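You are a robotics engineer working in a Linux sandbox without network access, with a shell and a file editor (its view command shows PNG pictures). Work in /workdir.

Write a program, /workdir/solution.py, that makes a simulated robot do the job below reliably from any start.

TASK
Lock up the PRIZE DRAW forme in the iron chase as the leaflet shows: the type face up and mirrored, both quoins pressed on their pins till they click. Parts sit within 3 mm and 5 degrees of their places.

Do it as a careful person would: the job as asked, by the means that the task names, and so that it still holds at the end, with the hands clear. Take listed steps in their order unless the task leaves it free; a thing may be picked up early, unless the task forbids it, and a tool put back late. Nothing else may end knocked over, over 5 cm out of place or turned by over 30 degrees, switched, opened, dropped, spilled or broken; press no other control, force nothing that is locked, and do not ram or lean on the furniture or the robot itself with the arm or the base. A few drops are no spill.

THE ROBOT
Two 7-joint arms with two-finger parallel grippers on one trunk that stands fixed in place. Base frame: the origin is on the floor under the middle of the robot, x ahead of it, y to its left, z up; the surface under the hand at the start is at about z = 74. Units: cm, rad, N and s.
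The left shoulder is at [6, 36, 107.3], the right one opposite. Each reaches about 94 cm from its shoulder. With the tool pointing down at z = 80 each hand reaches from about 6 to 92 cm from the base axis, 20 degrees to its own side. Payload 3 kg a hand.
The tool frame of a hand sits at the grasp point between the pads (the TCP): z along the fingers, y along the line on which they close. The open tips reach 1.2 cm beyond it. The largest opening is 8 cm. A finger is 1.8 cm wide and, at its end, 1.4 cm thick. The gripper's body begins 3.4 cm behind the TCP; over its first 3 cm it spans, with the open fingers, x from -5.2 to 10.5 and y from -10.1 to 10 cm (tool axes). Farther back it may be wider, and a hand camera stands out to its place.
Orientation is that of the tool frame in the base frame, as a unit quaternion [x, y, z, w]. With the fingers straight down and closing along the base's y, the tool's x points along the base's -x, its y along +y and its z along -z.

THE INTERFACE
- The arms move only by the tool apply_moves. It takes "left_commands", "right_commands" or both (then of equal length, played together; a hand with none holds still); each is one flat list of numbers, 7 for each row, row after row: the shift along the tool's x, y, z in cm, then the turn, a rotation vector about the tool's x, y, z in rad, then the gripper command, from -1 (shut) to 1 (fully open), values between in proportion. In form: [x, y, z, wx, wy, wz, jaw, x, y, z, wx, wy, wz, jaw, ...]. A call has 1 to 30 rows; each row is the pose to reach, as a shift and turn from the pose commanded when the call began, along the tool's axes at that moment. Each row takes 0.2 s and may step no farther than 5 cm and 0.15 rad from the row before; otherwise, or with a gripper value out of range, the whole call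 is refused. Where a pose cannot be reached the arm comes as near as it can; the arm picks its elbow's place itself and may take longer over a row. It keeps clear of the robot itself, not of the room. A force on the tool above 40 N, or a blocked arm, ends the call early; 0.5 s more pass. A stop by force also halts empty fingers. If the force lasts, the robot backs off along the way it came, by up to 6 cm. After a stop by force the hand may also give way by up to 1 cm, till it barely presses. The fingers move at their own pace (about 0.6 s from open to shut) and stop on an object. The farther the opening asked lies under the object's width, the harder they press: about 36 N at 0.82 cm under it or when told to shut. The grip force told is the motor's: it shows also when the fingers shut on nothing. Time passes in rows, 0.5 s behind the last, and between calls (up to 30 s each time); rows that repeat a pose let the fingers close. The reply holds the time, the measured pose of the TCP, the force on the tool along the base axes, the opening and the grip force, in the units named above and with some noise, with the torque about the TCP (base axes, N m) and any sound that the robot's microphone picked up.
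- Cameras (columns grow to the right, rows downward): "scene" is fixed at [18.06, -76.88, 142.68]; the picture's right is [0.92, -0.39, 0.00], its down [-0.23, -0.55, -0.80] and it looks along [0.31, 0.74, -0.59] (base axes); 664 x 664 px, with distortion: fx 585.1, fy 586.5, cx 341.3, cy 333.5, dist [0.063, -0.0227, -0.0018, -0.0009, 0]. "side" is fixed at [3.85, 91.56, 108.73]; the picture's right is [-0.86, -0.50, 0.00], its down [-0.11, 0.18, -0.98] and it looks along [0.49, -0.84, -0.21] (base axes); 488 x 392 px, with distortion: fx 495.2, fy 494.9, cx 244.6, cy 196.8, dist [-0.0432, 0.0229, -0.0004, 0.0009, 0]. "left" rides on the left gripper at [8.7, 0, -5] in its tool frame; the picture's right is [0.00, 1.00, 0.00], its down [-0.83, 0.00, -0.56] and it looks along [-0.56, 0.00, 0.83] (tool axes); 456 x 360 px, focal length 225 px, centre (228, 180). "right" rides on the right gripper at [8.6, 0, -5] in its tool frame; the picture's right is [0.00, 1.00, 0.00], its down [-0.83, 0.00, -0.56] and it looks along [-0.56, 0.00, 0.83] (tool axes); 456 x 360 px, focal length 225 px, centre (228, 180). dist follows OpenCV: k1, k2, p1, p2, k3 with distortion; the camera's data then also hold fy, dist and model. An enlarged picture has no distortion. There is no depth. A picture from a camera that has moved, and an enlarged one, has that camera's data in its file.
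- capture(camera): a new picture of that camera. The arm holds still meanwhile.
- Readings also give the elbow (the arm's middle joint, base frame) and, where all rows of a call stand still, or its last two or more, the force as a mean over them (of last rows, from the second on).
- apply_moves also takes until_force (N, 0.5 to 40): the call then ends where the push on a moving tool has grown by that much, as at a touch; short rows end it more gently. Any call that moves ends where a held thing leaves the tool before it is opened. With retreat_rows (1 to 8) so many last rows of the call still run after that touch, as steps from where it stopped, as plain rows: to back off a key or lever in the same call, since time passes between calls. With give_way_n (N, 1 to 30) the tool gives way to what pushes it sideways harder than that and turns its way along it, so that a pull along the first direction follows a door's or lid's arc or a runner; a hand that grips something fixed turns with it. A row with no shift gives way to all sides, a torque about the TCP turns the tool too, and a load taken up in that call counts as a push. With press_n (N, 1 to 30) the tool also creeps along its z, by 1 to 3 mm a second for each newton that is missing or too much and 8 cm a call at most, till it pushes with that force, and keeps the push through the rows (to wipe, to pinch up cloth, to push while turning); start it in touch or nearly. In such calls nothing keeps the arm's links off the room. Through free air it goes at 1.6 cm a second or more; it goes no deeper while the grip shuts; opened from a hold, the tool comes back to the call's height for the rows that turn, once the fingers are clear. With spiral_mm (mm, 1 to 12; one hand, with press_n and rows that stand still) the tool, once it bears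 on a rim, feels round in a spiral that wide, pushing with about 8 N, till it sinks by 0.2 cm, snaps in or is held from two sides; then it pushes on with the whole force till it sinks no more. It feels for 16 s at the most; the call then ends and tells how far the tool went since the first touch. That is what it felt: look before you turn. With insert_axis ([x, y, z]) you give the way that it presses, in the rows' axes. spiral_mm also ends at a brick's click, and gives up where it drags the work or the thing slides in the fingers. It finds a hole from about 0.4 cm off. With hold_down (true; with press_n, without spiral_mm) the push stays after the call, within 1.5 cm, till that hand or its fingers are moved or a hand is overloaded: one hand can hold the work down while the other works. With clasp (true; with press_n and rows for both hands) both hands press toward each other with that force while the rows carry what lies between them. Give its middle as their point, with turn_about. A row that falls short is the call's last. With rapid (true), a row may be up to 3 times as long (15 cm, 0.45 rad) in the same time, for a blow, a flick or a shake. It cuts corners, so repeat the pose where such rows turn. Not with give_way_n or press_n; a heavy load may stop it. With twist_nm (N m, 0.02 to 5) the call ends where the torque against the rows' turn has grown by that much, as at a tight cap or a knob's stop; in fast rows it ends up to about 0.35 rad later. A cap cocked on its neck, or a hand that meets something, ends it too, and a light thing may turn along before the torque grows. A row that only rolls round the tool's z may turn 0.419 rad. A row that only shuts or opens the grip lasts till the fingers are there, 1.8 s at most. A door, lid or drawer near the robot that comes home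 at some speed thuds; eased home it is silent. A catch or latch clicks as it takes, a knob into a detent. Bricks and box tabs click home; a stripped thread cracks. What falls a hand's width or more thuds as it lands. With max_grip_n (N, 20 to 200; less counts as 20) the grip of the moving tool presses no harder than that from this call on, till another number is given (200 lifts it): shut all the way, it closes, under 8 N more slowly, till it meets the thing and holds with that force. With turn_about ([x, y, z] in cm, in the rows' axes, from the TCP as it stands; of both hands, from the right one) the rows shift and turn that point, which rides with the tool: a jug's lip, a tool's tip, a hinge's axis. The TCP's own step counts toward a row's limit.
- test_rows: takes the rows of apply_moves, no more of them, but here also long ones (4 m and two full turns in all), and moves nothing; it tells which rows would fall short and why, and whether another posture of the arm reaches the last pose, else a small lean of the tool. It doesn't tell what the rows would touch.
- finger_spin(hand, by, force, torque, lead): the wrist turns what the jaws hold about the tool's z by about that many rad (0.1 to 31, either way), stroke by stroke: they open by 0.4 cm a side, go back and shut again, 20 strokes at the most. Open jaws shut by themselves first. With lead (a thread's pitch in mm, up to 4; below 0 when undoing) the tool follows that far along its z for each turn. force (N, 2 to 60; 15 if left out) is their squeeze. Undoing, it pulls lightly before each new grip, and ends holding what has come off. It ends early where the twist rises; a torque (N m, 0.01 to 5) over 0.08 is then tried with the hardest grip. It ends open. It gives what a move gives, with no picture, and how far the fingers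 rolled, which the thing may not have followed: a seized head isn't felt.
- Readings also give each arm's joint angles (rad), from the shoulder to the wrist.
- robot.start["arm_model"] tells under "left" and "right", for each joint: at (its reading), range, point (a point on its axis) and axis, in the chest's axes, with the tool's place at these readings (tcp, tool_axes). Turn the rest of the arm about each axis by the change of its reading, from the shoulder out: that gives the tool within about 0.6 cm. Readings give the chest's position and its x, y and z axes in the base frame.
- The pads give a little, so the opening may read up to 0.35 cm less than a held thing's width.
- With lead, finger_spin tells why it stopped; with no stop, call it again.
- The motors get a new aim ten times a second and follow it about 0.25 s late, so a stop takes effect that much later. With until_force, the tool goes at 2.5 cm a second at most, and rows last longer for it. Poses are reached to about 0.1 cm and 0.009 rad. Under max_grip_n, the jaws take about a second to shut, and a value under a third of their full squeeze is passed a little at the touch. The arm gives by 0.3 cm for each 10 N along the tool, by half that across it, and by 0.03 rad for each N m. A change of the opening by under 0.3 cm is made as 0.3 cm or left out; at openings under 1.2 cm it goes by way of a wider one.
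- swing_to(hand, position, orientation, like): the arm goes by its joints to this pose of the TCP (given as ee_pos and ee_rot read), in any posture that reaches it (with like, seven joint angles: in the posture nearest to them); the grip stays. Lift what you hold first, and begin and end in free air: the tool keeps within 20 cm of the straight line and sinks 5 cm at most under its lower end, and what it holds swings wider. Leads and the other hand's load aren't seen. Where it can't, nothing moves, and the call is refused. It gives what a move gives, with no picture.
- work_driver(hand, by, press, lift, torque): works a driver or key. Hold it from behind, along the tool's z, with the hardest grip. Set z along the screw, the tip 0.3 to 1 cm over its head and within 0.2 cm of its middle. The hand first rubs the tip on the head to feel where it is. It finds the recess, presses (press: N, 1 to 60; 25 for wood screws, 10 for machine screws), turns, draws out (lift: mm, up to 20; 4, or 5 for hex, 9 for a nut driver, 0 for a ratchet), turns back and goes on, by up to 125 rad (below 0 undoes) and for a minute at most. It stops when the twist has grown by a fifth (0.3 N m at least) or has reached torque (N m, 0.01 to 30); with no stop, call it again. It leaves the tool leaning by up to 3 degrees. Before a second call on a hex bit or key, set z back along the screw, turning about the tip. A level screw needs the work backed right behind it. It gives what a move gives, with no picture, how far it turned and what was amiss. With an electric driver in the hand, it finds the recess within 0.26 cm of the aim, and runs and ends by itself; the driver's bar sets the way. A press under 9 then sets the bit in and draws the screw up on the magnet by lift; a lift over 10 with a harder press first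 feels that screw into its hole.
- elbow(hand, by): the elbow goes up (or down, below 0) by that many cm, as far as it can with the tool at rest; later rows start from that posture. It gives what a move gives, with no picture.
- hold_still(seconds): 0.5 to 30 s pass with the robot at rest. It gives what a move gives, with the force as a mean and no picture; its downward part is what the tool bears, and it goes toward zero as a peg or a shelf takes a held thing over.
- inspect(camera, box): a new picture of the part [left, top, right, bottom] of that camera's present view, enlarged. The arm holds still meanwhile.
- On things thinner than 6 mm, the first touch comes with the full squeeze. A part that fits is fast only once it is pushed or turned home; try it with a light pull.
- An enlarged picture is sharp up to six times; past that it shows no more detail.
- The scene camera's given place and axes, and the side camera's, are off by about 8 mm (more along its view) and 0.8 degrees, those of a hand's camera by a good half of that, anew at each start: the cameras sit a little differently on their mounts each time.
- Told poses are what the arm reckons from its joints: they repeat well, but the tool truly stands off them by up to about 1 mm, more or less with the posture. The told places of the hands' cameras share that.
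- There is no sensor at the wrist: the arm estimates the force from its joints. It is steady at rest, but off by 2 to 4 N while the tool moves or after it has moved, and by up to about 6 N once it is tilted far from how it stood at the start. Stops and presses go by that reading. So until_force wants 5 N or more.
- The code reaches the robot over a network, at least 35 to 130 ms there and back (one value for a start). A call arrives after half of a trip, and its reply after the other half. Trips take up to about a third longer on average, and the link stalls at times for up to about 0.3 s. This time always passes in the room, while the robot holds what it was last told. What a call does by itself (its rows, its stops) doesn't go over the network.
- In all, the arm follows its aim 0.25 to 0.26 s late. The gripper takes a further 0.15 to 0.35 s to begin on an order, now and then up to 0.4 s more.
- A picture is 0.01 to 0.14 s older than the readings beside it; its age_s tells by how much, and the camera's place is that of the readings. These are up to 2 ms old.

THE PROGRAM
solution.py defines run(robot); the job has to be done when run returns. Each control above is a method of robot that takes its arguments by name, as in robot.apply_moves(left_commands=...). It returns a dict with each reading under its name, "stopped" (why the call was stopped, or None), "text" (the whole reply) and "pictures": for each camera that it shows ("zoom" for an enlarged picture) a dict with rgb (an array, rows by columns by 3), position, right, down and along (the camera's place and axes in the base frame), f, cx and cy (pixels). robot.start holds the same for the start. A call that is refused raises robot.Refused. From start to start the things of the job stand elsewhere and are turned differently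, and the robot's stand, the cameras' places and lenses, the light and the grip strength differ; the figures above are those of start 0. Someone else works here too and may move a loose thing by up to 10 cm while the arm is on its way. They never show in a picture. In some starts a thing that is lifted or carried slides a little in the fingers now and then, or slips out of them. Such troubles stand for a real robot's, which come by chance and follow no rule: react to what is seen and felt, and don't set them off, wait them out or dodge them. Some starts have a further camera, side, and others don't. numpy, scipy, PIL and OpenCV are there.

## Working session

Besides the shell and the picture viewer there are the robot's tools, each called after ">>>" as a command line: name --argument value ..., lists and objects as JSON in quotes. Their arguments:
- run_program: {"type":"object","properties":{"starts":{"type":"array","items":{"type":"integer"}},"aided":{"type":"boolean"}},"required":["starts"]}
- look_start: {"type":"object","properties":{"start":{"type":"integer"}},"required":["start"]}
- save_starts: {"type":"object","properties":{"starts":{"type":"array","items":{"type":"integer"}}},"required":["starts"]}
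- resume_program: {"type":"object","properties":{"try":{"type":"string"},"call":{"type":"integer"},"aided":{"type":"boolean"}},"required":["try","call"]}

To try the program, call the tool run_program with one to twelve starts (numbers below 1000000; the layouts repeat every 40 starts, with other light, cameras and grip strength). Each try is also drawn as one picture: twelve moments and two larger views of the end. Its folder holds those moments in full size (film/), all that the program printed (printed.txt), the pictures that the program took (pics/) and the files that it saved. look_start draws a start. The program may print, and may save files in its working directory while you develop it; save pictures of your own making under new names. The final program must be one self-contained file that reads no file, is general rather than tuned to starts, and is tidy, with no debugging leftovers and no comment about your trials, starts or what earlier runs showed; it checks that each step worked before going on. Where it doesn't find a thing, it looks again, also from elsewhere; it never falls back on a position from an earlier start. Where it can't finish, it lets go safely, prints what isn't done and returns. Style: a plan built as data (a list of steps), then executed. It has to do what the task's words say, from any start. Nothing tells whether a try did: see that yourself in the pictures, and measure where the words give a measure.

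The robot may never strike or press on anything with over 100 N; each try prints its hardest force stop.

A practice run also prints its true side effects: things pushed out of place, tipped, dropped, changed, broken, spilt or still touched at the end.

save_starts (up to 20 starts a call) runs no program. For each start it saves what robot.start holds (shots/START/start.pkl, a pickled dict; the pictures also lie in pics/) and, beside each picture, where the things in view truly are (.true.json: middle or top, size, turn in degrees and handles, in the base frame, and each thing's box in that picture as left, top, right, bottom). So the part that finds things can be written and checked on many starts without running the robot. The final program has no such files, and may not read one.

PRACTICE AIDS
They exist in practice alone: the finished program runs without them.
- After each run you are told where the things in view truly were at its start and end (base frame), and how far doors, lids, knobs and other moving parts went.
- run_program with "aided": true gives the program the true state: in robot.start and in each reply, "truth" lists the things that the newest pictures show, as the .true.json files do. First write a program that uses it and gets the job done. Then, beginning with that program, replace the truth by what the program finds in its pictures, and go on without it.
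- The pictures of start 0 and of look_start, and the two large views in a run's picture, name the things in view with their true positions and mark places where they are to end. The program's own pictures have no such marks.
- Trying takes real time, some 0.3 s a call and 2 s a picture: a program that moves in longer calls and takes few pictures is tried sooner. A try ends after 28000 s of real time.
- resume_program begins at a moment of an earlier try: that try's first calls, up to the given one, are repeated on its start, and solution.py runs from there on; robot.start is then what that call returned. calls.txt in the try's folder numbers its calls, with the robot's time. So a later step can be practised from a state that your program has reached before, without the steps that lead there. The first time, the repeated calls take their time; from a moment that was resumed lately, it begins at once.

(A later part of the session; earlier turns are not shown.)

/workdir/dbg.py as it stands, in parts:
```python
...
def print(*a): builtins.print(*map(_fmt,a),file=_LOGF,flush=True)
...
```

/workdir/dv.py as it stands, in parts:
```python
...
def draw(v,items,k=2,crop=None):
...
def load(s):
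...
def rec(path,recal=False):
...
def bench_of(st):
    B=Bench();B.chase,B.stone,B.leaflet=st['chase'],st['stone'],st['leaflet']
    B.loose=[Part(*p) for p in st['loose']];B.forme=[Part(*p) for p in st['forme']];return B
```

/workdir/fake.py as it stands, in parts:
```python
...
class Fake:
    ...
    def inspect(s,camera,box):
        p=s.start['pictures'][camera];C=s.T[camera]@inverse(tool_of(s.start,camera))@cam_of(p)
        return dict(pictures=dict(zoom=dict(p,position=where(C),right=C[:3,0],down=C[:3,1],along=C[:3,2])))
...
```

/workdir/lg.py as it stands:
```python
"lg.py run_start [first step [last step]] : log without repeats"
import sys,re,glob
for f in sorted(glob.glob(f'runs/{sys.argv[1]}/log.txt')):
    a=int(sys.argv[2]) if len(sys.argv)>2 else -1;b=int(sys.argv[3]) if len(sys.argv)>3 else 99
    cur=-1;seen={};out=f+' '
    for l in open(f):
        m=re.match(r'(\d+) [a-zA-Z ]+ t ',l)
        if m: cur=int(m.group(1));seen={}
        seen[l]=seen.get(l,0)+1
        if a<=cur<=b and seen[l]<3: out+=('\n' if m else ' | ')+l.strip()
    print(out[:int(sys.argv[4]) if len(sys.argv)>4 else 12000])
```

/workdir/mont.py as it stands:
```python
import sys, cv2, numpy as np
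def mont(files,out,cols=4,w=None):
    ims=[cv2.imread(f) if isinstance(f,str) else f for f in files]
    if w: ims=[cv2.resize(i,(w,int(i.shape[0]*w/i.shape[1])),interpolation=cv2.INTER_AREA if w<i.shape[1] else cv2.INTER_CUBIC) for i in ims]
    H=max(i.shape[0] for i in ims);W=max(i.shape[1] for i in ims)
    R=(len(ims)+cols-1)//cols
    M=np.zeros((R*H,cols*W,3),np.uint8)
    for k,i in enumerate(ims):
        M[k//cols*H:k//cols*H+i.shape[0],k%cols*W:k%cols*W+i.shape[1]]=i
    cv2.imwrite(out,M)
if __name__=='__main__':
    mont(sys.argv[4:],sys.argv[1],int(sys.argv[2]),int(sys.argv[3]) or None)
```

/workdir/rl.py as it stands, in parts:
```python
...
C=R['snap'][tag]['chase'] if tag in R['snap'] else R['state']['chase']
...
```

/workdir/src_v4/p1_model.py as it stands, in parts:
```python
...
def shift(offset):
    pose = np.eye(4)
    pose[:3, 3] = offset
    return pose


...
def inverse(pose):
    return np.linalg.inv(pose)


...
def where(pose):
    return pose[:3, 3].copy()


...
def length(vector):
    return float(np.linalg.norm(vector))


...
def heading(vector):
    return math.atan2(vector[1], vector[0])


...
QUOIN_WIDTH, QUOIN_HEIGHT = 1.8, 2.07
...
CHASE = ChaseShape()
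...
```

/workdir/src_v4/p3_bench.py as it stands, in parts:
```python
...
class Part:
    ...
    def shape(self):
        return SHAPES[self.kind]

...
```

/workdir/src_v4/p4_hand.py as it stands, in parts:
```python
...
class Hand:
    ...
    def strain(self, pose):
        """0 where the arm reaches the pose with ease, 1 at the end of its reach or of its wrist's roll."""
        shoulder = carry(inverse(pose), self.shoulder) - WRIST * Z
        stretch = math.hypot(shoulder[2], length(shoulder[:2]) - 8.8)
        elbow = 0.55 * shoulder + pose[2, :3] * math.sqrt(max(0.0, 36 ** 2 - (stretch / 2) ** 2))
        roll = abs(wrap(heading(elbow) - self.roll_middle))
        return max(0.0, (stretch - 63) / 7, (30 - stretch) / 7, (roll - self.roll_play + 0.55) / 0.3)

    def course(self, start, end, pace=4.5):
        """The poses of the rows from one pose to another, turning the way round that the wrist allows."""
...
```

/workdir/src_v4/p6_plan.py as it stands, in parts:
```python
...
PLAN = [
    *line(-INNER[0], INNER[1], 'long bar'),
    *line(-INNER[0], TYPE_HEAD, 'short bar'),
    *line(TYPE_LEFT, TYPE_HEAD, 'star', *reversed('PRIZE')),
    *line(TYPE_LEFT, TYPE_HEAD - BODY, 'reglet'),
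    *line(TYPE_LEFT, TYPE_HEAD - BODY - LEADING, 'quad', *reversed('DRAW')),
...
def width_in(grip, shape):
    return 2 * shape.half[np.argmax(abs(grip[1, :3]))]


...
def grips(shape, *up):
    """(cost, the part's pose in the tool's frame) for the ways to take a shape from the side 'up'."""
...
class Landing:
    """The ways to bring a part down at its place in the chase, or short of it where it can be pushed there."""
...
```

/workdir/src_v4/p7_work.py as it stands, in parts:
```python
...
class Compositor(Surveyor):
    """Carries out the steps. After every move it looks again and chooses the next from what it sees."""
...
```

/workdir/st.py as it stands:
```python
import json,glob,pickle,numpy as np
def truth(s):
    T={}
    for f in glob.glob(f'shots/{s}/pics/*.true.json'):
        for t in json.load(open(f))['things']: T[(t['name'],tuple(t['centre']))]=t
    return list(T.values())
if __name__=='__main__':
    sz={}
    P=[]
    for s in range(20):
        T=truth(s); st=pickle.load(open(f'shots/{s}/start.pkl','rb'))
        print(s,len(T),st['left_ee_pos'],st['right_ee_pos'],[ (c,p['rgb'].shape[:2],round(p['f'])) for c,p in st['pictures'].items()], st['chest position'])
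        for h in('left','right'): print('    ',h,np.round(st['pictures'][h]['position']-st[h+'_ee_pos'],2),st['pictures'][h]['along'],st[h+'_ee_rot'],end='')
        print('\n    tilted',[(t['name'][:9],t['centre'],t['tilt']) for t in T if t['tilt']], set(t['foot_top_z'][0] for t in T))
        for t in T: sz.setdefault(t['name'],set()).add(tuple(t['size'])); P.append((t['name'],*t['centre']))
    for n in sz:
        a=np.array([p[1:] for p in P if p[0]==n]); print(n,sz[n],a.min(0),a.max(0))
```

```bash
cd /workdir && python lg.py 015_start2 16 16 2400; python lg.py 015_start6 3 3 1500; python lg.py 015_start6 17 17 700; cat rl.py; python rl.py 015_start6 3 300 335
```

```text
runs/015_start2/log.txt 
16 long quoin t 797.9 pic 110 | grasp left [0 0 1.03] lean 0 open 3.5 | hover 0.98 [0.04 -0.01 0] 0 | rival 0.836 | width -0.02 | lay left [57.3 27.99 76.4] 4.42e-06 4.42e-06 | in hand 0.96 0.96 [-0.04 0 -0.02] [-0.02] | seen 0.98 0 | grasp left [0 0 1.03] lean 0 open 7.09 | hover 0.92 [0.03 0 0] 0 | rival 0.703 | width -0.01 | lay left [54.3 27.99 76.4] 4.42e-06 4.42e-06 | in hand 0.89 0.89 [0.03 0 -0.04] [0] | seen 0.97 0 | grasp left [0 0 1.03] lean 0 open 7.09 | hover 0.9 [0 -0.02 0] 0 | rival 0.703 | width -0.01 | lay left [57.3 27.99 76.4] 4.42e-06 4.42e-06 | in hand 0.86 0.86 [0.02 0 0] [-0.01] | seen 0.97 0 | hover 0.93 [-0.01 -0.04 0] 0 | rival 0.706 | lay left [54.3 27.99 76.4] 4.42e-06 4.42e-06 | in hand 0.87 0.87 [-0.02 0 -0.04] [-0.01] | chase 0.83 [0 0.04 0.02] 0.0024 | chase 0.84 [-0.01 0.03 -0.03] 0.001 | audit 0.174 | hover 0.91 [0 0.01 0.01] 0 | in hand 0.87 0.87 [0.03 0 -0.03] [-0.01] | hover 0.93 [-0.01 -0.03 0] 0 | rival 0.707 | in hand 0.88 0.88 [0.02 0 -0.04] [0] | hover 0.92 [0.03 0.07 0] 0 | rival 0.706 | in hand 0.87 0.87 [-0.06 0 -0.12] [0] | chase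 0.82 [-0.01 -0.03 0.02] 0.0003 | chase 0.84 [0 0.02 -0.01] -0.0008 | audit 0.182 | grasp left [2.24 0 1.53] lean 0 open 3.5 | hover 0.98 [0.02 0.01 0.01] 0 | rival 0.711 | width -0.03 | long quoin: stopped in row 3 (left hand): the held thing left the tool; the commanded pose is now the measured one | recognise [57.64 27.92 76.22] long quoin 0.908 True 7.14e-07 | grasp left [2.24 0 1.53] lean 0 open 3.5 | hover 0.97 [-0.02 -0.01 -0.01] 0 | width -0.03 | in hand 0.96 0.96 [-0.05 0.01 0.05] [-0.01] | chase 0.75 [0 0.06 0.02] -0.0002 | landing [0 0 0.33] | chase 0.73 [0.02 0.03 -0.04] -0.0009 | seen 0.94 0 | lag [0.09 0.08] | touch [0.12 -7.51 3.51] time: 1037.0 | left_ee_pos: [42.69, 3.97, 79.09] | left_ee_rot: [0.707, 0.708, 0.001, -0.001] | left_ft_force: [2.4, -0.8, 0.2] | left_wrist_torque: [-0.08, 0.16, 0.21] | left_width: 0.0 | left_gripper_force: 18.3 | left_joint angles: [0.948, 0.398, -0.195, 2.417, 0.223, 0.342, -1.012] | left_elbow: [18.79, 20.9, 133.29] | right_ee_pos: [42.08, -48.25, 106.88] | right_ee_rot: [-0.392, 0.92, 0.005, 0.003] | right_ft_force: [-0.9, -0.1, 1.6] | right_wrist_torque: [0.07, -0.07, -0.15] | right_width: 8.0 | right_gripper_force: 0.0 | right_joint angles: [0.419, -0.661, -0.682, 2.566, -0.424, 1.155, -0.777] | right_elbow: [-4.
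runs/015_start6/log.txt 
3 E t 286.3 pic 58 | grasp left [0 0 1.41] lean 0 open 6.78 | hover 0.89 [0.04 -0.04 -0.02] 0 | rival 0.554 | width -0.1 | in hand 0.7 0.7 [-0.02 -0.01 0.02] [-0.02] | chase 0.73 [-0.03 -0.01 0.05] 0.0002 | landing [-0.16 0.16 0.35] | E: the E came down on something | in hand 0.7 0.7 [0 0 0] [0.01] | chase 0.76 [0.04 0.06 0.06] 0.0028 | landing [-0.16 0.16 0.33] | E: the E came down on something | in hand 0.71 0.71 [0.02 0 0.28] [-0.01] | chase 0.77 [-0.01 0.07 0.06] 0.0009 | landing [-0.16 0.16 0.18] | lay left [61.19 1.03 76.9] 1.13e-05 0.0224 | in hand 0.8 0.8 [0.02 -0.01 0] [0] | chase 0.69 [-0.11 0.1 0.02] -0.0173 | seen 0.91 0 | grasp left [0 0 1.41] lean 0 open 6.78 | hover 0.87 [-0.06 -0.03 -0.01] 0 | rival 0.52 | width -0.1 | in hand 0.71 0.71 [-0.15 -0.01 -0.06] [0] | chase 0.73 [0.02 -0.05 0.02] 0.0052 | landing [-0.16 0.16 0.41] | chase 0.79 [0.05 0.11 -0.03] 0.0024 | seen 0.86 0 | lag [0.15 0.09]
runs/015_start6/log.txt 
17 short quoin t 875.9 pic 120 | grasp right [0 0 1.53] lean 0 open 3.5 | hover 0.98 [0.01 -0.02 0] 0 | rival 0.705 | width -0.06 | short quoin: stopped in row 3 (right hand): the held thing left the tool; the commanded pose is now the measured one | recognise [45.77 -8.61 76.2] short quoin 0.954 True 2.4e-07 | grasp right [0 0 1.53] lean 0 open 3.5 | hover 0.98 [-0.01 0.05 -0.01] 0 | rival 0.704 | width -0.06 | in hand 0.93 0.93 [-0.06 0 0] [-0.01] | chase 0.75 [0.08 -0.03 0.02] -0.0041 | landing [0 0 0.36] | chase 0.74 [-0.07 0.05 -0.01] 0.0036 | seen 0.79 0 | lag [0.03 0.12] | touch [11.16 0.98 3.48] time: 960.9 | left_ee_pos: [42.18, 47.88, 107.43] | left_ee_rot:
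"rl.py run tag [t0 t1]: readings in the chase frame"
from dv import *
R=pickle.load(open(f'runs/{sys.argv[1]}/R.pkl','rb'))
tag=sys.argv[2];t0,t1=map(float,sys.argv[3:5]) if len(sys.argv)>3 else (0,1e9)
C=R['snap'][tag]['chase'] if tag in R['snap'] else R['state']['chase']
f=lambda a,n=2:' '.join('%.*f'%(n,x) for x in a)
for l in R['log']:
    if l['tag']==tag and t0<=l['time']<=t1:
        P=inverse(C)@l['pose'];A=inverse(C)@l.get('aim',l['pose'])
        print(l['time'],l['hand'][0],f(where(P)),'| aim',f(where(A)-where(P)),'| yaw %.2f lean %.2f'%(heading(-P[:3,0]),lean_of(P)),'| F',f(l['f']@C[:3,:3],0),'| w',l['w'],(l['stopped'] or '')[:60], 'OOR' if 'out of reach' in l['text'] else '', re.findall(r'sound[^\n]*',l['text']) or '')
301.5 l -4.20 3.79 6.44 | aim -0.02 0.03 -0.07 | yaw -0.00 lean 0.00 | F -0 -0 1 | w 4.98   
304.3 l -4.11 3.79 3.48 | aim -0.05 0.01 -0.00 | yaw -0.00 lean 0.02 | F -3 0 1 | w 4.98 stopped in row 10 (left hand): the force on the tool changed  
305.0 l -4.12 3.78 3.48 | aim -0.04 0.02 -0.00 | yaw -0.00 lean 0.02 | F -2 0 1 | w 4.98   
306.2 l -4.12 3.76 7.07 | aim -0.04 0.04 0.03 | yaw -0.00 lean 0.02 | F -1 2 -1 | w 4.98   
307.0 l -4.11 3.77 6.41 | aim -0.05 0.03 -0.02 | yaw -0.00 lean 0.02 | F -0 -1 -0 | w 4.98   
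310.1 l -4.13 3.88 3.46 | aim -0.06 -0.06 -0.00 | yaw -0.00 lean 0.01 | F -1 -1 1 | w 4.98 stopped in row 11 (left hand): the force on the tool changed  
310.9 l -4.13 3.88 3.46 | aim -0.06 -0.06 -0.00 | yaw -0.00 lean 0.01 | F -1 -1 1 | w 4.98   
312.1 l -4.24 3.78 6.98 | aim 0.06 0.04 0.12 | yaw -0.00 lean 0.01 | F -0 0 0 | w 4.96   
312.9 l -4.16 3.78 6.43 | aim -0.02 0.04 -0.04 | yaw -0.00 lean 0.01 | F -1 0 1 | w 4.96   
315.8 l -4.15 3.90 3.46 | aim -0.01 -0.09 -0.00 | yaw 0.00 lean 0.02 | F -1 -0 1 | w 4.96 stopped in row 10 (left hand): the force on the tool changed  
316.6 l -4.10 3.78 3.47 | aim -0.06 0.03 -0.01 | yaw 0.00 lean 0.02 | F -1 -0 0 | w 4.96   
317.8 l -4.14 3.76 7.09 | aim -0.02 0.05 0.01 | yaw 0.00 lean 0.02 | F 0 -0 -0 | w 4.96   
321.8 l 3.06 1.15 7.23 | aim -0.02 0.02 0.02 | yaw 1.56 lean 0.02 | F -1 -0 1 | w 4.96   
325.0 l 3.02 1.25 3.08 | aim 0.01 -0.06 -0.03 | yaw 1.56 lean 0.02 | F 0 0 1 | w 4.96   
325.8 l 3.01 1.24 3.07 | aim 0.01 0.02 0.02 | yaw 1.56 lean 0.02 | F 0 0 1 | w 4.96   
327.0 l 3.03 1.29 3.09 | aim -0.01 -0.03 -0.00 | yaw 1.56 lean 0.02 | F 0 0 2 | w 6.24   
328.1 l 3.01 1.29 7.34 | aim 0.01 -0.03 -0.05 | yaw 1.56 lean 0.02 | F 1 -1 -0 | w 6.24   
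329.8 l 0.05 4.57 14.73 | aim 0.01 0.06 0.04 | yaw 1.96 lean 0.35 | F 1 -2 -0 | w 7.95   
333.3 l 2.98 1.34 8.63 | aim -0.01 -0.10 -0.06 | yaw 1.57 lean 0.00 | F -0 -1 0 | w 6.75   
```

```bash
cd /workdir && cat src/p2_vision.py
```

```text
# ---------------------------------------------------------------- pictures

def band(value, zero, low, high, end):
    return np.minimum(ramp(value, zero, low), ramp(value, end, high))


# How well a pixel suits a stuff, from its log brightness and its log ratios red / green and green / blue.
STUFFS = {
    'maple': lambda light, red, yellow: (ramp(yellow, 0.09, 0.18) * ramp(red, 0.02, 0.07)
                                         * band(yellow - red + 0.2 * light, -0.03, 0.05, 0.38, 0.6)),
    'brass': lambda light, red, yellow: np.maximum(ramp(yellow - red, 0.12, 0.3), 0.8 * ramp(light, 0.55, 0.75)),
    'brown': lambda light, red, yellow: band(red, 0.06, 0.11, 0.3, 0.4) * ramp(yellow - red + 0.2 * light, 0.17, 0.09),
    'red': lambda light, red, yellow: ramp(red - 0.5 * yellow, 0.17, 0.3),
    'metal': lambda light, red, yellow: ramp(red + yellow, 0.25, 0.14) * (0.6 + 0.4 * ramp(abs(light), 0.1, 0.25)),
    'iron': lambda light, red, yellow: ramp(red + yellow, 0.2, 0.1),
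    'paper': lambda light, red, yellow: ramp(red, 0.12, 0.07) * ramp(light, 0.0, 0.25),
    'black': lambda light, red, yellow: ramp(red + yellow, 0.34, 0.22),
    'dark': lambda light, red, yellow: ramp(light, 0, -0.4),
}


def tones(rgb):
    """Log brightness and the log ratios red / green and green / blue."""
    return np.log(rgb + 10) @ np.float32([[1 / 3, 1, 0], [1 / 3, -1, 1], [1 / 3, 0, -1]])


def finger_solids(tool, opening):
    """Each finger as its tip, its sloping shank and its root."""
    gap = opening / 2
    return [block(tool, (-wide, side * (gap + inner), low), (wide, side * (gap + outer), high))
            for side in (-1, 1) for wide, inner, outer, low, high in
            ((0.9, 0, 1.38, -0.7, 1.2), (1.0, 0.7, 2.0, -1.7, -0.7), (1.05, 1.1, 2.65, -3.4, -1.7))]


def camera_pose(picture):
    axes = np.array([picture['right'], picture['down'], picture['along']], float).T
    return shift(picture['position']) @ turn(Rotation.from_matrix(axes).as_rotvec())


class View:
    """A picture of a hand camera. 'told' is the camera's told pose, 'mount' the correction to it."""

    BINS = 8

    def __init__(self, picture, tool, opening, mount, tint):
        self.told = camera_pose(picture)
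        self.focal = picture['f']
        self.centre = np.array([picture['cx'], picture['cy']]) - 0.5
        self.tool = tool
        self.fingers = [box.grown(0.08) for box in finger_solids(tool, opening)]
        self.image = cv2.GaussianBlur(picture['rgb'].astype(np.float32), (0, 0), 0.6)
        self.size = np.array(self.image.shape[1::-1])
        self.adjust(mount, tint)

    def adjust(self, mount, tint):
        self.pose = self.told @ mount
        self.eye = where(self.pose)
        lit = tones(self.image[::6, ::6])
        self.grey = np.median(lit[lit[..., 0] > np.percentile(lit[..., 0], 65) - 0.45], 0)
        if tint is not None:
            self.grey[1:] = tint
        self.cache = {}

    def project(self, points):
        local = (points - self.eye) @ self.pose[:3, :3]
        return local[..., :2] / np.maximum(local[..., 2:], 0.5) * self.focal + self.centre

    def pixel_size(self, point):
        return np.maximum((point - self.eye) @ self.pose[:3, 2], 3.0) / self.focal

    def shows(self, points, screens=()):
        pixels = self.project(points)
        seen = ((pixels > 2) & (pixels < self.size - 3)).all(-1)
        for box in itertools.chain(self.fingers, screens):
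            seen &= ~box.hides(points, self.eye)
        return seen

    def sample(self, pixels, image=None, outside=None):
        border = cv2.BORDER_REPLICATE if outside is None else cv2.BORDER_CONSTANT
        return cv2.remap(self.image if image is None else image, pixels.astype(np.float32), None, cv2.INTER_LINEAR,
                         borderMode=border, borderValue=outside or 0)

    def suits(self, name, rgb):
        return STUFFS[name](*np.moveaxis(tones(rgb) - self.grey, -1, 0)).astype(np.float32)

    def stuff(self, name):
        if name not in self.cache:
            self.cache[name] = self.suits(name, self.image)
        return self.cache[name]

    def merit(self, point):
        """How good a look the view gives at the surroundings of a point."""
        seen = self.shows(point + 2.5 * np.array([0 * X, X, -X, Y, -Y]))
        return seen[0] * seen.mean() ** 3 / self.pixel_size(point)

    def hints_at(self, stuff, point):
        """Is there some of the stuff near the point, and some edge?"""
        line = np.arange(-2.0, 2.1, 0.2)
        pixels = self.project(point + line[:, None, None] * X + line[None, :, None] * Y)
        edges = max(self.sample(pixels, edges).mean() for edges in self.edge_maps(2))
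        return self.sample(pixels, self.stuff(stuff)).mean() > 0.03 and edges > 0.03

    def edge_maps(self, spread):
        """For each direction, how near each pixel is to an edge that runs across it."""
        if 'edges' not in self.cache:
            smooth = cv2.GaussianBlur(tones(self.image), (0, 0), 0.7)
            down, right = np.gradient(smooth, axis=(0, 1))
            cosine, sine = (right ** 2 - down ** 2).sum(2), 2 * (right * down).sum(2)
            size = np.hypot(cosine, sine) ** 0.5
            size = ramp(size, 0.012, 0.05) * (size > 0.8 * cv2.dilate(size, np.ones((3, 3))))
            angle = np.arctan2(sine, cosine)
            self.cache['edges'] = [size * ramp(np.cos(angle - 2 * PI * k / self.BINS), 0.45, 0.85)
                                   for k in range(self.BINS)]
        if spread not in self.cache:
            disc = cv2.getStructuringElement(cv2.MORPH_ELLIPSE, (2 * spread + 1,) * 2)
            self.cache[spread] = [cv2.GaussianBlur(cv2.dilate(edges, disc), (0, 0), 0.6 * spread)
                                  for edges in self.cache['edges']]
        return self.cache[spread]


def shared_out(weights):
    return weights / (weights.sum(-1, keepdims=True) + 1e-9)


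def search(shape, view, centre, turns, reach, cell=0.3, count=3):
    """Slide the shape, in each of the turns, over a level square about the centre. Gives the best (score, pose)."""
    steps, extent = math.ceil(reach / cell), math.ceil((shape.radius + 3) / cell)
    line = np.arange(-steps - extent, steps + extent + 1) * cell
    pixels = view.project(centre + line[:, None, None] * X + line[None, :, None] * Y)
    maps = view.edge_maps(max(1, round(0.5 * cell / view.pixel_size(centre))))
    maps = maps + [view.stuff(shape.stuff), view.stuff(shape.ink or shape.stuff)]
    maps = np.stack([view.sample(pixels, image, outside=0.25) for image in maps])
    windows = np.lib.stride_tricks.sliding_window_view(maps, (2 * steps + 1,) * 2, axis=(1, 2))

    axes = np.array(turns)[:, :3, :3]
    eye = view.eye - centre
    points = np.vstack([shape.edges[:, :3], shape.spots[:, :3]]) @ axes.transpose(0, 2, 1)
    on_edges = points[:, :len(shape.edges)] + centre
    run = view.project(on_edges + 0.1 * shape.edges[:, 3:6] @ axes.transpose(0, 2, 1)) - view.project(on_edges)
    bins = np.rint(np.arctan2(run[..., 0], -run[..., 1]) / PI * View.BINS).astype(int) % View.BINS
    layers = np.hstack([bins, np.tile(View.BINS + shape.spots[:, 6].astype(int), (len(turns), 1))])
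    weights = np.hstack([0.6 * shared_out(shape.edge_weights(eye @ axes)),
                         0.4 * shared_out(shape.spot_weights(eye @ axes))]).astype(np.float32)
    level = eye + (points - eye) * (eye[2] / np.maximum(eye[2] - points[..., 2:], 1))
    cells = np.clip(np.rint(level[..., :2] / cell).astype(int) + extent, 0, 2 * extent)
    found = []
    for pose, layer, at, weight in zip(turns, layers, cells, weights):
        used = np.flatnonzero(weight)
        scores = weight[used] @ windows[layer[used], at[used, 0], at[used, 1]].reshape(len(used), -1)
        found.append((float(scores.max()), pose, divmod(int(scores.argmax()), 2 * steps + 1)))
    found.sort(key=lambda item: -item[0])
    return [(score, moved_to(pose, centre + cell * ((row - steps) * X + (column - steps) * Y)))
            for score, pose, (row, column) in found[:count]]


class Outline:
    """The edge points of a shape that one view shows. The shape stands at 'offset' from the poses that are given."""

    def __init__(self, shape, pose, view, screens=(), offset=np.eye(4)):
        pose = pose @ offset
        weights = shape.edge_weights(carry(inverse(pose), view.eye))
        used = np.flatnonzero(weights > 0)
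        used = used[view.shows(carry(pose, shape.edges[used, :3]), screens)]
        self.shape, self.view, self.screens, self.offset = shape, view, screens, offset
        self.edges, self.weights = shape.edges[used], weights[used]
        self.share = self.weights.sum() / weights.sum()
        pixels = view.pixel_size(carry(pose, self.edges[:, :3]))
        self.pixel, self.noise = pixels.sum() / max(1, len(used)), np.hypot(0.4 * pixels, 0.015)

    def match(self, pose, slack):
        """For each point: its place, the way across its edge, how far off the edge is seen, and how clearly."""
        pose = pose @ self.offset
        view, axes = self.view, pose[:3, :3].T
        slack = max(slack, 0.7 * self.pixel)
        points, along = carry(pose, self.edges[:, :3]), self.edges[:, 3:6] @ axes
        lighter = self.edges[:, 12:13]
        is_mark = lighter != 0
        across = unit(np.cross(along, points - view.eye))
        across *= np.sign((across * ((self.edges[:, 9:12] + self.edges[:, 6:9] * ~is_mark) @ axes)).sum(1))[:, None]
        step = 0.6 * self.pixel
        count = math.ceil(2.2 * slack / step) + 4
        offsets = np.arange(-count, count + 1) * step
        pixels = view.project(points)
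        out, run = [(view.project(points + 0.01 * way) - pixels)[:, None] * 100 for way in (across, along)]
        lines = pixels[:, None] + out * offsets[:, None]
        profile = sum(view.sample(lines + run * side) for side in (-0.12, -0.04, 0.04, 0.12)) / 4
        change = profile[:, 5:-1] - profile[:, 1:-5]
        size, inner, outer = np.sqrt(change.mean(2) ** 2 + 4 * change.var(2)), profile[:, :-6], profile[:, 6:]
        if self.shape.relief:  # ink may glare, so it is told from the wood by its hue alone
            likeness = ramp(tones(outer)[..., 2] - tones(inner)[..., 2], -0.03, 0.08)
        else:
            likeness, size = 1, np.where(is_mark, np.maximum(lighter * (change @ [0.8, 0.6, -0.4]), 0), size)
        contrast = size / (profile[:, 3:-3].mean(2) + 10)
        clear = ramp(contrast, 0.02, 0.09) * (0.7 + 0.3 * ramp(contrast, 0.09, 0.35))
        clear *= np.where(is_mark, 0.3 + 0.7 * likeness, 0.4 + 0.6 * view.suits(self.shape.stuff, inner))
        peaks = (size[:, 1:-1] >= size[:, :-2]) & (size[:, 1:-1] > size[:, 2:])
        offsets = offsets[4:-4]
        clear = clear[:, 1:-1] * peaks
        best = (clear * np.exp(-0.5 * (offsets / slack) ** 2)).argmax(1)
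        rows = np.arange(len(best))
        before, at, after = (size[rows, best + k] for k in range(3))
        finer = np.clip(0.5 * (before - after) / np.minimum(before - 2 * at + after, -1e-6), -0.5, 0.5)
        return points, across, offsets[best] + finer * step, clear[rows, best]

    def score(self, pose):
        """From 0 to 1: how much of the shape's edges and colours the picture bears out."""
        _, _, off, clear = self.match(pose, 0.05)
        borne = self.weights * clear * np.exp(-0.5 * (off / max(0.06, 0.9 * self.pixel)) ** 2)
        borne, asked = (np.bincount(self.edges[:, 14].astype(int), each) for each in (borne, self.weights))
        edges = np.exp(shared_out(asked) @ np.log(0.05 + 0.95 * borne / (asked + 1e-9)))
        shape, view, pose = self.shape, self.view, pose @ self.offset
        points, inked = carry(pose, shape.spots[:, :3]), shape.spots[:, 6] > 0
        weights = shape.spot_weights(carry(inverse(pose), view.eye)) * view.shows(points, self.screens)
        colours = view.sample(view.project(points)[None])[0]
        suits = np.where(inked, view.suits(shape.ink or shape.stuff, colours), view.suits(shape.stuff, colours))
        return float(edges * (0.15 + 0.85 * shared_out(weights) @ suits))


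FREE = (1.0, 1.0, 0.5, 0.3, 0.3, 0.3)
LEVEL = (1.0, 1.0, 0.03, 1e-4, 1e-4, 0.3)
FLAT = (1.0, 1.0, 1e-4, 1e-4, 1e-4, 0.3)
FINE = (0.3, 0.2, 0.12, 0.06)
COARSE = (0.7, 0.5, *FINE)


def fit(shape, pose, views, freedom=FREE, screens=(), slacks=FINE, frame=np.eye(4), riders=()):
    """Draw the pose to the pictures' edges; gives (score, pose).

    'freedom' is how far it may shift and turn on the frame's axes. Riders are parts that move with the shape.
    """
    members = [(shape, np.eye(4))] + [(part.shape, inverse(pose) @ part.pose) for part in riders]
    first, outlines = pose, []
    axes = np.kron(np.eye(2), frame[:3, :3])
    stiffness = axes @ np.diag(np.power(freedom, -2.0)) @ axes.T
    for number, slack in enumerate(slacks):
        if number in (0, len(slacks) - 1):
            outlines = [Outline(member, pose, view, screens, offset) for view in views for member, offset in members]
            outlines = [outline for outline in outlines if len(outline.edges) > 5]
            if not outlines:
                return 0.0, pose
        points, across, off, clear = map(np.concatenate, zip(*[each.match(pose, slack) for each in outlines]))
        noise = np.concatenate([each.noise for each in outlines])
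        trust = clear * np.concatenate([each.weights for each in outlines]) / (noise ** 2 + (0.3 * slack) ** 2)
        slopes = np.hstack([across, np.cross(points - where(pose), across)])
        strayed = np.r_[where(pose) - where(first), turn_between(first, pose)]
        step = np.zeros(6)
        for scale in (1.5, 0.7, 0.35, 0.25):
            weighted = slopes.T * (trust / (1 + (off - slopes @ step) ** 2 / ((scale * slack) ** 2 + noise ** 2)) ** 2)
            step = np.linalg.solve(weighted @ slopes + stiffness, weighted @ off - stiffness @ strayed)
        pose = shift(step[:3]) @ turned(pose, step[3:])
    shares = np.array([outline.share for outline in outlines])
    worth = shared_out(shares / [outline.pixel + 0.03 for outline in outlines])
    return float(worth @ [outline.score(pose) for outline in outlines] * ramp(shares.max(), 0.05, 0.35)), pose


def find(shape, views, centre, turns, reach, freedom=LEVEL):
    """The best (score, pose) of a large thing that stands within reach of the centre."""
    return max((fit(shape, pose, views, freedom, slacks=COARSE)
                for view in views for _, pose in search(shape, view, centre, turns, reach, 0.45)), key=FIRST)


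def find_mount(pad_views, chase_views, chase):
    """How a camera sits: its place comes from the hand's own pads, its turn from the chase seen from all sides.

    Gives the correction to its told pose, the chase's pose and whether the views agree.
    """
    guesses = []
    for view, start in itertools.product(pad_views, itertools.product((-0.5, 0, 0.5), (-0.5, 0, 0.5), (-1, 0, 1))):
        view.fingers = []
        score, pose = fit(PADS, shift(view.pose[:3, :3] @ start) @ view.tool, [view], (1, 1, 1, 0.005, 0.005, 0.005))
        guesses.append((score, inverse(view.told) @ view.tool @ inverse(pose) @ view.pose))
    mount, sightings = max(guesses, key=FIRST)[1], []
    for view in pad_views + chase_views:
        view.adjust(mount, None)
        shape, pose, slacks = (PADS, view.tool, FINE[2:]) if view in pad_views else (CHASE, chase, (1, 1, *COARSE))
        score, pose = fit(shape, pose, [view], (1, 1, 1, 0.02, 0.02, 0.02), slacks=slacks)
        if score > LIKELY:
            outline = Outline(shape, pose, view)
            points, across, off, clear = outline.match(pose, 0.05)
            normals = unit(np.cross(outline.edges[:, 3:6] @ pose[:3, :3].T, points + across * off[:, None] - view.eye))
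            weights = np.sqrt(clear * shared_out(outline.weights)) * (400 if shape is PADS else 200)
            sightings.append((view, outline.edges[:, :3], normals @ view.pose[:3, :3] * weights[:, None]))

    def unpack(values):
        return shift(values[:3]) @ turn(values[3:6]), shift(values[6:9]) @ turned(chase, values[9] * Z)

    def misfit(values):
        mount, pose = unpack(values)
        parts = [(carry(inverse(view.told @ mount) @ (view.tool if view in pad_views else pose), points)
                  * normals).sum(1) for view, points, normals in sightings]
        return np.concatenate(parts + [values[:6] / [0.35, 0.35, 0.7, 0.008, 0.008, 0.008]])

    result = least_squares(misfit, np.r_[where(mount), np.zeros(7)], loss='soft_l1', x_scale='jac')
    agree = np.median(abs(result.fun)) < 0.8 and sum(view in chase_views for view, _, _ in sightings) > 1
    return *unpack(result.x), agree
```

```bash
cd /workdir && cat > t2.py <<'E'
from dv import *
V,B,R=rec('015_start6');B=bench_of(R['snap']['3']);C=inverse(B.chase)
print('leaflet',where(C@B.leaflet),heading((C@B.leaflet)[:3,0]),[ (p.kind,where(C@p.pose).round(1)) for p in B.loose+B.forme if length(where(C@p.pose))<20])
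vs=[v for v in V if v.tag=='3'];print([(v.n,v.time) for v in vs])
mont([draw(v,[],1) for v in vs],'o.png',3) if 0 else None
import inspect;print(inspect.getsource(mont))
E
python t2.py; python rl.py 015_start6 3 335 360
```

```text
leaflet [-11.554  20.583  -1.6  ] 0.008947362080867171 [('A', array([-18.4,  -0.7,   0.8])), ('I', array([ 3.2, 13.3,  0.8])), ('long quoin', array([-7.7, 15.2,  0.7])), ('short quoin', array([ 12.4, -14.4,   0.6])), ('long bar', array([0.1, 7.7, 0.8])), ('short bar', array([-10.9,   1. ,   0.8])), ('star', array([-7.8,  4.1,  1.2]))]
[(58, 292.9), (59, 301.5), (60, 307.0), (61, 312.9), (62, 321.8), (63, 329.8), (64, 333.3), (65, 343.1), (66, 352.5)]
def mont(files,out,cols=4,w=None):
    ims=[cv2.imread(f) if isinstance(f,str) else f for f in files]
    if w: ims=[cv2.resize(i,(w,int(i.shape[0]*w/i.shape[1])),interpolation=cv2.INTER_AREA if w<i.shape[1] else cv2.INTER_CUBIC) for i in ims]
    H=max(i.shape[0] for i in ims);W=max(i.shape[1] for i in ims)
    R=(len(ims)+cols-1)//cols
    M=np.zeros((R*H,cols*W,3),np.uint8)
    for k,i in enumerate(ims):
        M[k//cols*H:k//cols*H+i.shape[0],k%cols*W:k%cols*W+i.shape[1]]=i
    cv2.imwrite(out,M)

336.9 l 3.05 1.19 2.55 | aim -0.04 -0.01 0.01 | yaw 1.57 lean 0.00 | F -1 -1 -0 | w 6.75   
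338.7 l 2.98 1.14 2.52 | aim 0.03 0.04 0.04 | yaw 1.57 lean 0.00 | F 0 -1 0 | w 4.98   
339.8 l 2.97 1.17 6.76 | aim 0.04 0.01 0.00 | yaw 1.57 lean 0.00 | F 1 1 -1 | w 4.98   
343.1 l -4.22 3.75 6.35 | aim -0.02 0.02 0.02 | yaw -0.01 lean 0.00 | F -0 -1 -2 | w 4.98   
345.9 l -4.35 3.70 2.91 | aim 0.02 0.07 0.01 | yaw -0.01 lean 0.00 | F -0 1 0 | w 4.98   
347.2 l -4.58 4.11 2.91 | aim -0.26 0.17 0.01 | yaw -0.01 lean 0.00 | F 5 -2 1 | w 4.98   
348.0 l -4.58 4.02 2.91 | aim 0.05 0.06 -0.00 | yaw -0.01 lean 0.00 | F 1 -1 1 | w 4.98   
349.4 l -4.58 4.06 2.91 | aim 0.05 0.02 -0.00 | yaw -0.01 lean 0.00 | F 1 -2 -0 | w 5.49   
350.5 l -4.61 4.02 7.01 | aim 0.08 0.06 0.10 | yaw -0.01 lean 0.01 | F -0 0 -1 | w 5.49   
352.5 l 1.97 1.84 14.78 | aim 0.12 -0.01 -0.01 | yaw -0.01 lean 0.35 | F -0 -0 -0 | w 7.98   
```

```bash
cd /workdir && cat > t2.py <<'E'
from dv import *
V,B,R=rec('015_start6');B=bench_of(R['snap']['3']);C=inverse(B.chase)
mont([draw(V[n],[(CHASE,B.chase)]+[(p.shape,p.pose) for p in B.forme],1) for n in (57,59,61,63,65,66)],'o.png',3,w=520)
E
python t2.py
```

```text
(no output)
```

View /workdir/o.png

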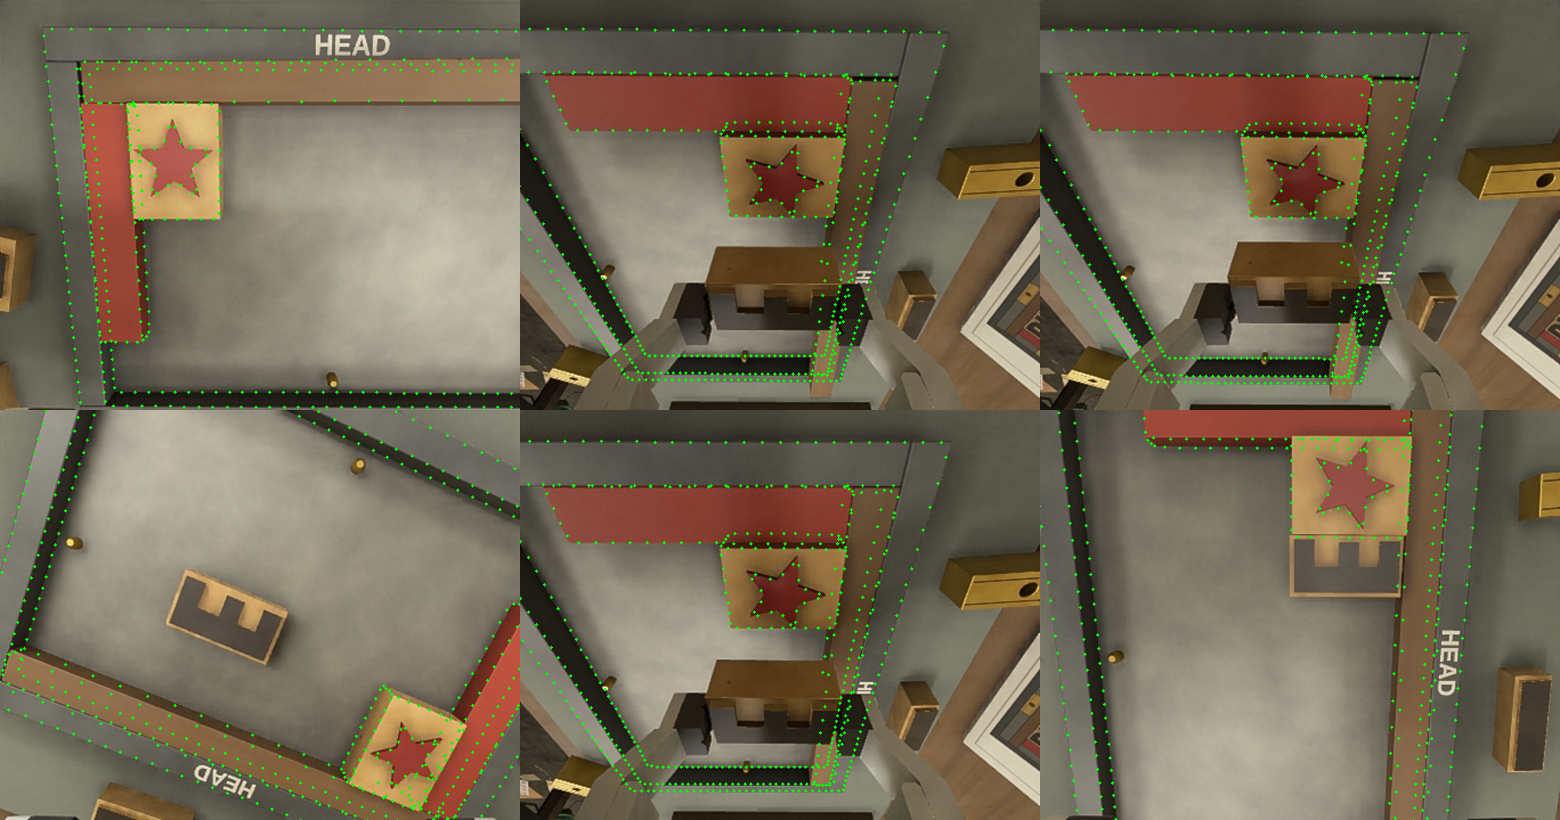

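```bash
cd /workdir && cat > t2.py <<'E'
from dv import *
R=pickle.load(open('runs/015_start6/R.pkl','rb'));C=R['snap']['3']['chase']
for l in R['log']:
    if l['tag']=='3' and (299<l['time']<317 or 342<l['time']<347):
        print(l['time'],l['q'],l['elbow'].round(),(inverse(C)@l['pose'])[:3,2],re.findall(r'left_wrist_torque: (.*)',l['text']))
print([l['text'] for l in R['log'] if abs(l['time']-304.3)<.05][0][-500:])
print(pickle.load(open('shots/0/start.pkl','rb'))['arm_model']['left']['range'])
E
python t2.py; grep -n "30[0-9]\.[0-9]" runs/015_start6/calls.txt | cut -c1-250 | head
```

```text
299.2 [-0.042  0.178  0.042  2.667 -0.005  0.298 -0.766] [ 20.  36. 137.] [ 0.006 -0.002 -1.   ] ['[0.03, -0.05, -0.09]']
301.5 [ 0.255  0.641  0.202  1.852 -0.199  0.667 -0.993] [ 30.  28. 128.] [-0.001  0.004 -1.   ] ['[-0.04, 0.09, -0.02]']
304.3 [ 0.276  0.705  0.182  1.826 -0.225  0.639 -0.969] [ 31.  27. 126.] [-0.017  0.    -1.   ] ['[-0.17, -0.03, 0.02]']
305.0 [ 0.276  0.703  0.182  1.827 -0.225  0.637 -0.969] [ 31.  27. 126.] [-0.017  0.    -1.   ] ['[-0.17, -0.03, 0.01]']
306.2 [ 0.262  0.63   0.199  1.845 -0.209  0.695 -0.979] [ 30.  28. 128.] [-0.017  0.    -1.   ] ['[-0.04, 0.26, -0.14]']
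307.0 [ 0.264  0.644  0.197  1.843 -0.213  0.682 -0.976] [ 30.  28. 128.] [-0.017  0.    -1.   ] ['[0.0, -0.12, 0.0]']
310.1 [ 0.267  0.705  0.188  1.829 -0.223  0.63  -0.972] [ 31.  27. 126.] [-0.008  0.003 -1.   ] ['[-0.05, -0.09, -0.01]']
310.9 [ 0.267  0.705  0.188  1.829 -0.223  0.628 -0.972] [ 31.  27. 126.] [-0.008  0.003 -1.   ] ['[-0.05, -0.08, -0.01]']
312.1 [ 0.251  0.63   0.208  1.85  -0.208  0.684 -0.984] [ 30.  28. 128.] [-0.008  0.    -1.   ] ['[0.12, -0.03, -0.13]']
312.9 [ 0.255  0.642  0.204  1.847 -0.211  0.674 -0.981] [ 30.  28. 128.] [-0.008  0.003 -1.   ] ['[-0.05, 0.1, 0.07]']
315.8 [ 0.274  0.707  0.185  1.82  -0.234  0.646 -0.955] [ 31.  27. 126.] [-0.023  0.    -1.   ] ['[-0.12, -0.05, 0.03]']
316.6 [ 0.274  0.705  0.185  1.824 -0.234  0.646 -0.955] [ 31.  27. 126.] [-0.023 -0.003 -1.   ] ['[-0.05, -0.06, -0.01]']
343.1 [ 0.227  0.644  0.23   1.854 -0.22   0.667 -0.986] [ 30.  29. 128.] [ 0.004  0.001 -1.   ] ['[0.02, -0.21, 0.03]']
345.9 [ 0.243  0.714  0.209  1.834 -0.244  0.623 -0.969] [ 32.  28. 126.] [-0.004 -0.001 -1.   ] ['[0.02, 0.09, 0.14]']
ue: [0.01, -0.18, 0.06]
right_width: 7.95
right_gripper_force: 0.0
right_joint angles: [0.56, -0.735, -0.784, 2.545, -0.527, 1.218, -0.681]
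right_elbow: [-5.2, -49.9, 134.71]
left joints allow a turn about the tool's z of: [3.142, -3.665]
chest position: [0.0, -0.0, 107.31]
chest axes: [[1.0, 0.0, 0.0], [0.0, 1.0, 0.0], [0.0, 0.0, 1.0]]
stopped in row 10 (left hand): the force on the tool changed by as much as was asked; the commanded pose now lies on the row's line, as far along as the tool got
[[-2.86234, 2.86234], [-1.72788, 1.72788], [-2.86234, 2.86234], [0.10472, 3.03687], [-2.86234, 2.86234], [-0.57596, 3.12414], [-3.64774, 2.07694]]
161:161 301.5 s apply_moves
162:162 301.5 s inspect
163:163 304.3 s apply_moves
164:164 305.0 s apply_moves
165:165 306.2 s apply_moves
166:166 307.0 s apply_moves
167:167 307.1 s inspect
```

```bash
cd /workdir && cat > t2.py <<'E'
from dv import *
from fake import Fake
s=2
V,B,R=rec(f'015_start{s}');S=Compositor(Fake(s));B=S.bench=S.planner.bench=bench_of(R['snap']['16'])
C=inverse(B.chase)
print(s,where(B.chase),[ (p.kind,where(C@p.pose).round(2)) for p in B.loose+B.forme[-3:]])
st=PLAN[16];p=[p for p in B.loose if p.kind==st.kind][0]
L=Landing(S.planner,p,st)
for h in S.hands:
  for c,g in grips(p.shape,*Z):
    if width_in(g,p.shape)<2 and abs(g[0,2])<.01 and g[1,1]>0:
        o=[]
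        for tw in p.shape.twins:
            hold=tw@inverse(g);t=B.chase@shift(st.place)@hold;r=L.course(hold,1.8,0*X)
            o.append((round(float(h.strain(t)),2),r and round(float(r[0]),2)))
        print(h.name,where(inverse(g)),width_in(g,p.shape)>QUOIN_WIDTH,o)
E
python t2.py
```

```text
2 [50.18   3.974 75.582] [('long quoin', array([-10.64,  14.03,   0.64])), ('short quoin', array([ 38.86, -13.87,   0.63])), ('D', array([ 6.18, -2.22,  1.15])), ('short bar', array([8.99, 0.99, 0.79])), ('long bar', array([ 0.02, -5.69,  0.78]))]
right [-0.     0.     1.035] False [(2.62, None), (0.0, None)]
right [-0.     0.     1.285] False [(2.62, None), (0.0, None)]
right [-0.     0.     1.535] False [(2.62, None), (0.0, None)]
right [-1.745  0.     1.035] False [(2.55, None), (0.0, None)]
right [-1.745  0.     1.285] False [(2.55, None), (0.0, None)]
right [-1.745  0.     1.535] False [(2.55, None), (0.0, None)]
right [-2.245  0.     1.035] False [(2.53, None), (0.0, None)]
right [-2.245  0.     1.285] False [(2.53, None), (0.0, None)]
right [-2.245  0.     1.535] False [(2.53, None), (0.0, None)]
right [2.245 0.    1.035] False [(2.71, None), (0.0, None)]
right [2.245 0.    1.285] False [(2.71, None), (0.0, None)]
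right [2.245 0.    1.535] False [(2.71, None), (0.0, None)]
right [1.745 0.    1.035] False [(2.69, None), (0.0, None)]
right [1.745 0.    1.285] False [(2.69, None), (0.0, None)]
right [1.745 0.    1.535] False [(2.69, None), (0.0, None)]
left [-0.     0.     1.035] False [(0.0, None), (2.53, None)]
left [-0.     0.     1.285] False [(0.0, None), (2.53, None)]
left [-0.     0.     1.535] False [(0.0, None), (2.53, None)]
left [-1.745  0.     1.035] False [(0.0, None), (2.62, None)]
left [-1.745  0.     1.285] False [(0.0, None), (2.62, None)]
left [-1.745  0.     1.535] False [(0.0, None), (2.62, None)]
left [-2.245  0.     1.035] False [(0.0, None), (2.64, None)]
left [-2.245  0.     1.285] False [(0.0, None), (2.64, None)]
left [-2.245  0.     1.535] False [(0.0, None), (2.64, None)]
left [2.245 0.    1.035] False [(0.0, None), (2.41, None)]
left [2.245 0.    1.285] False [(0.0, None), (2.41, None)]
left [2.245 0.    1.535] False [(0.0, None), (2.41, None)]
left [1.745 0.    1.035] False [(0.0, None), (2.44, None)]
left [1.745 0.    1.285] False [(0.0, None), (2.44, None)]
left [1.745 0.    1.535] False [(0.0, None), (2.44, None)]
```

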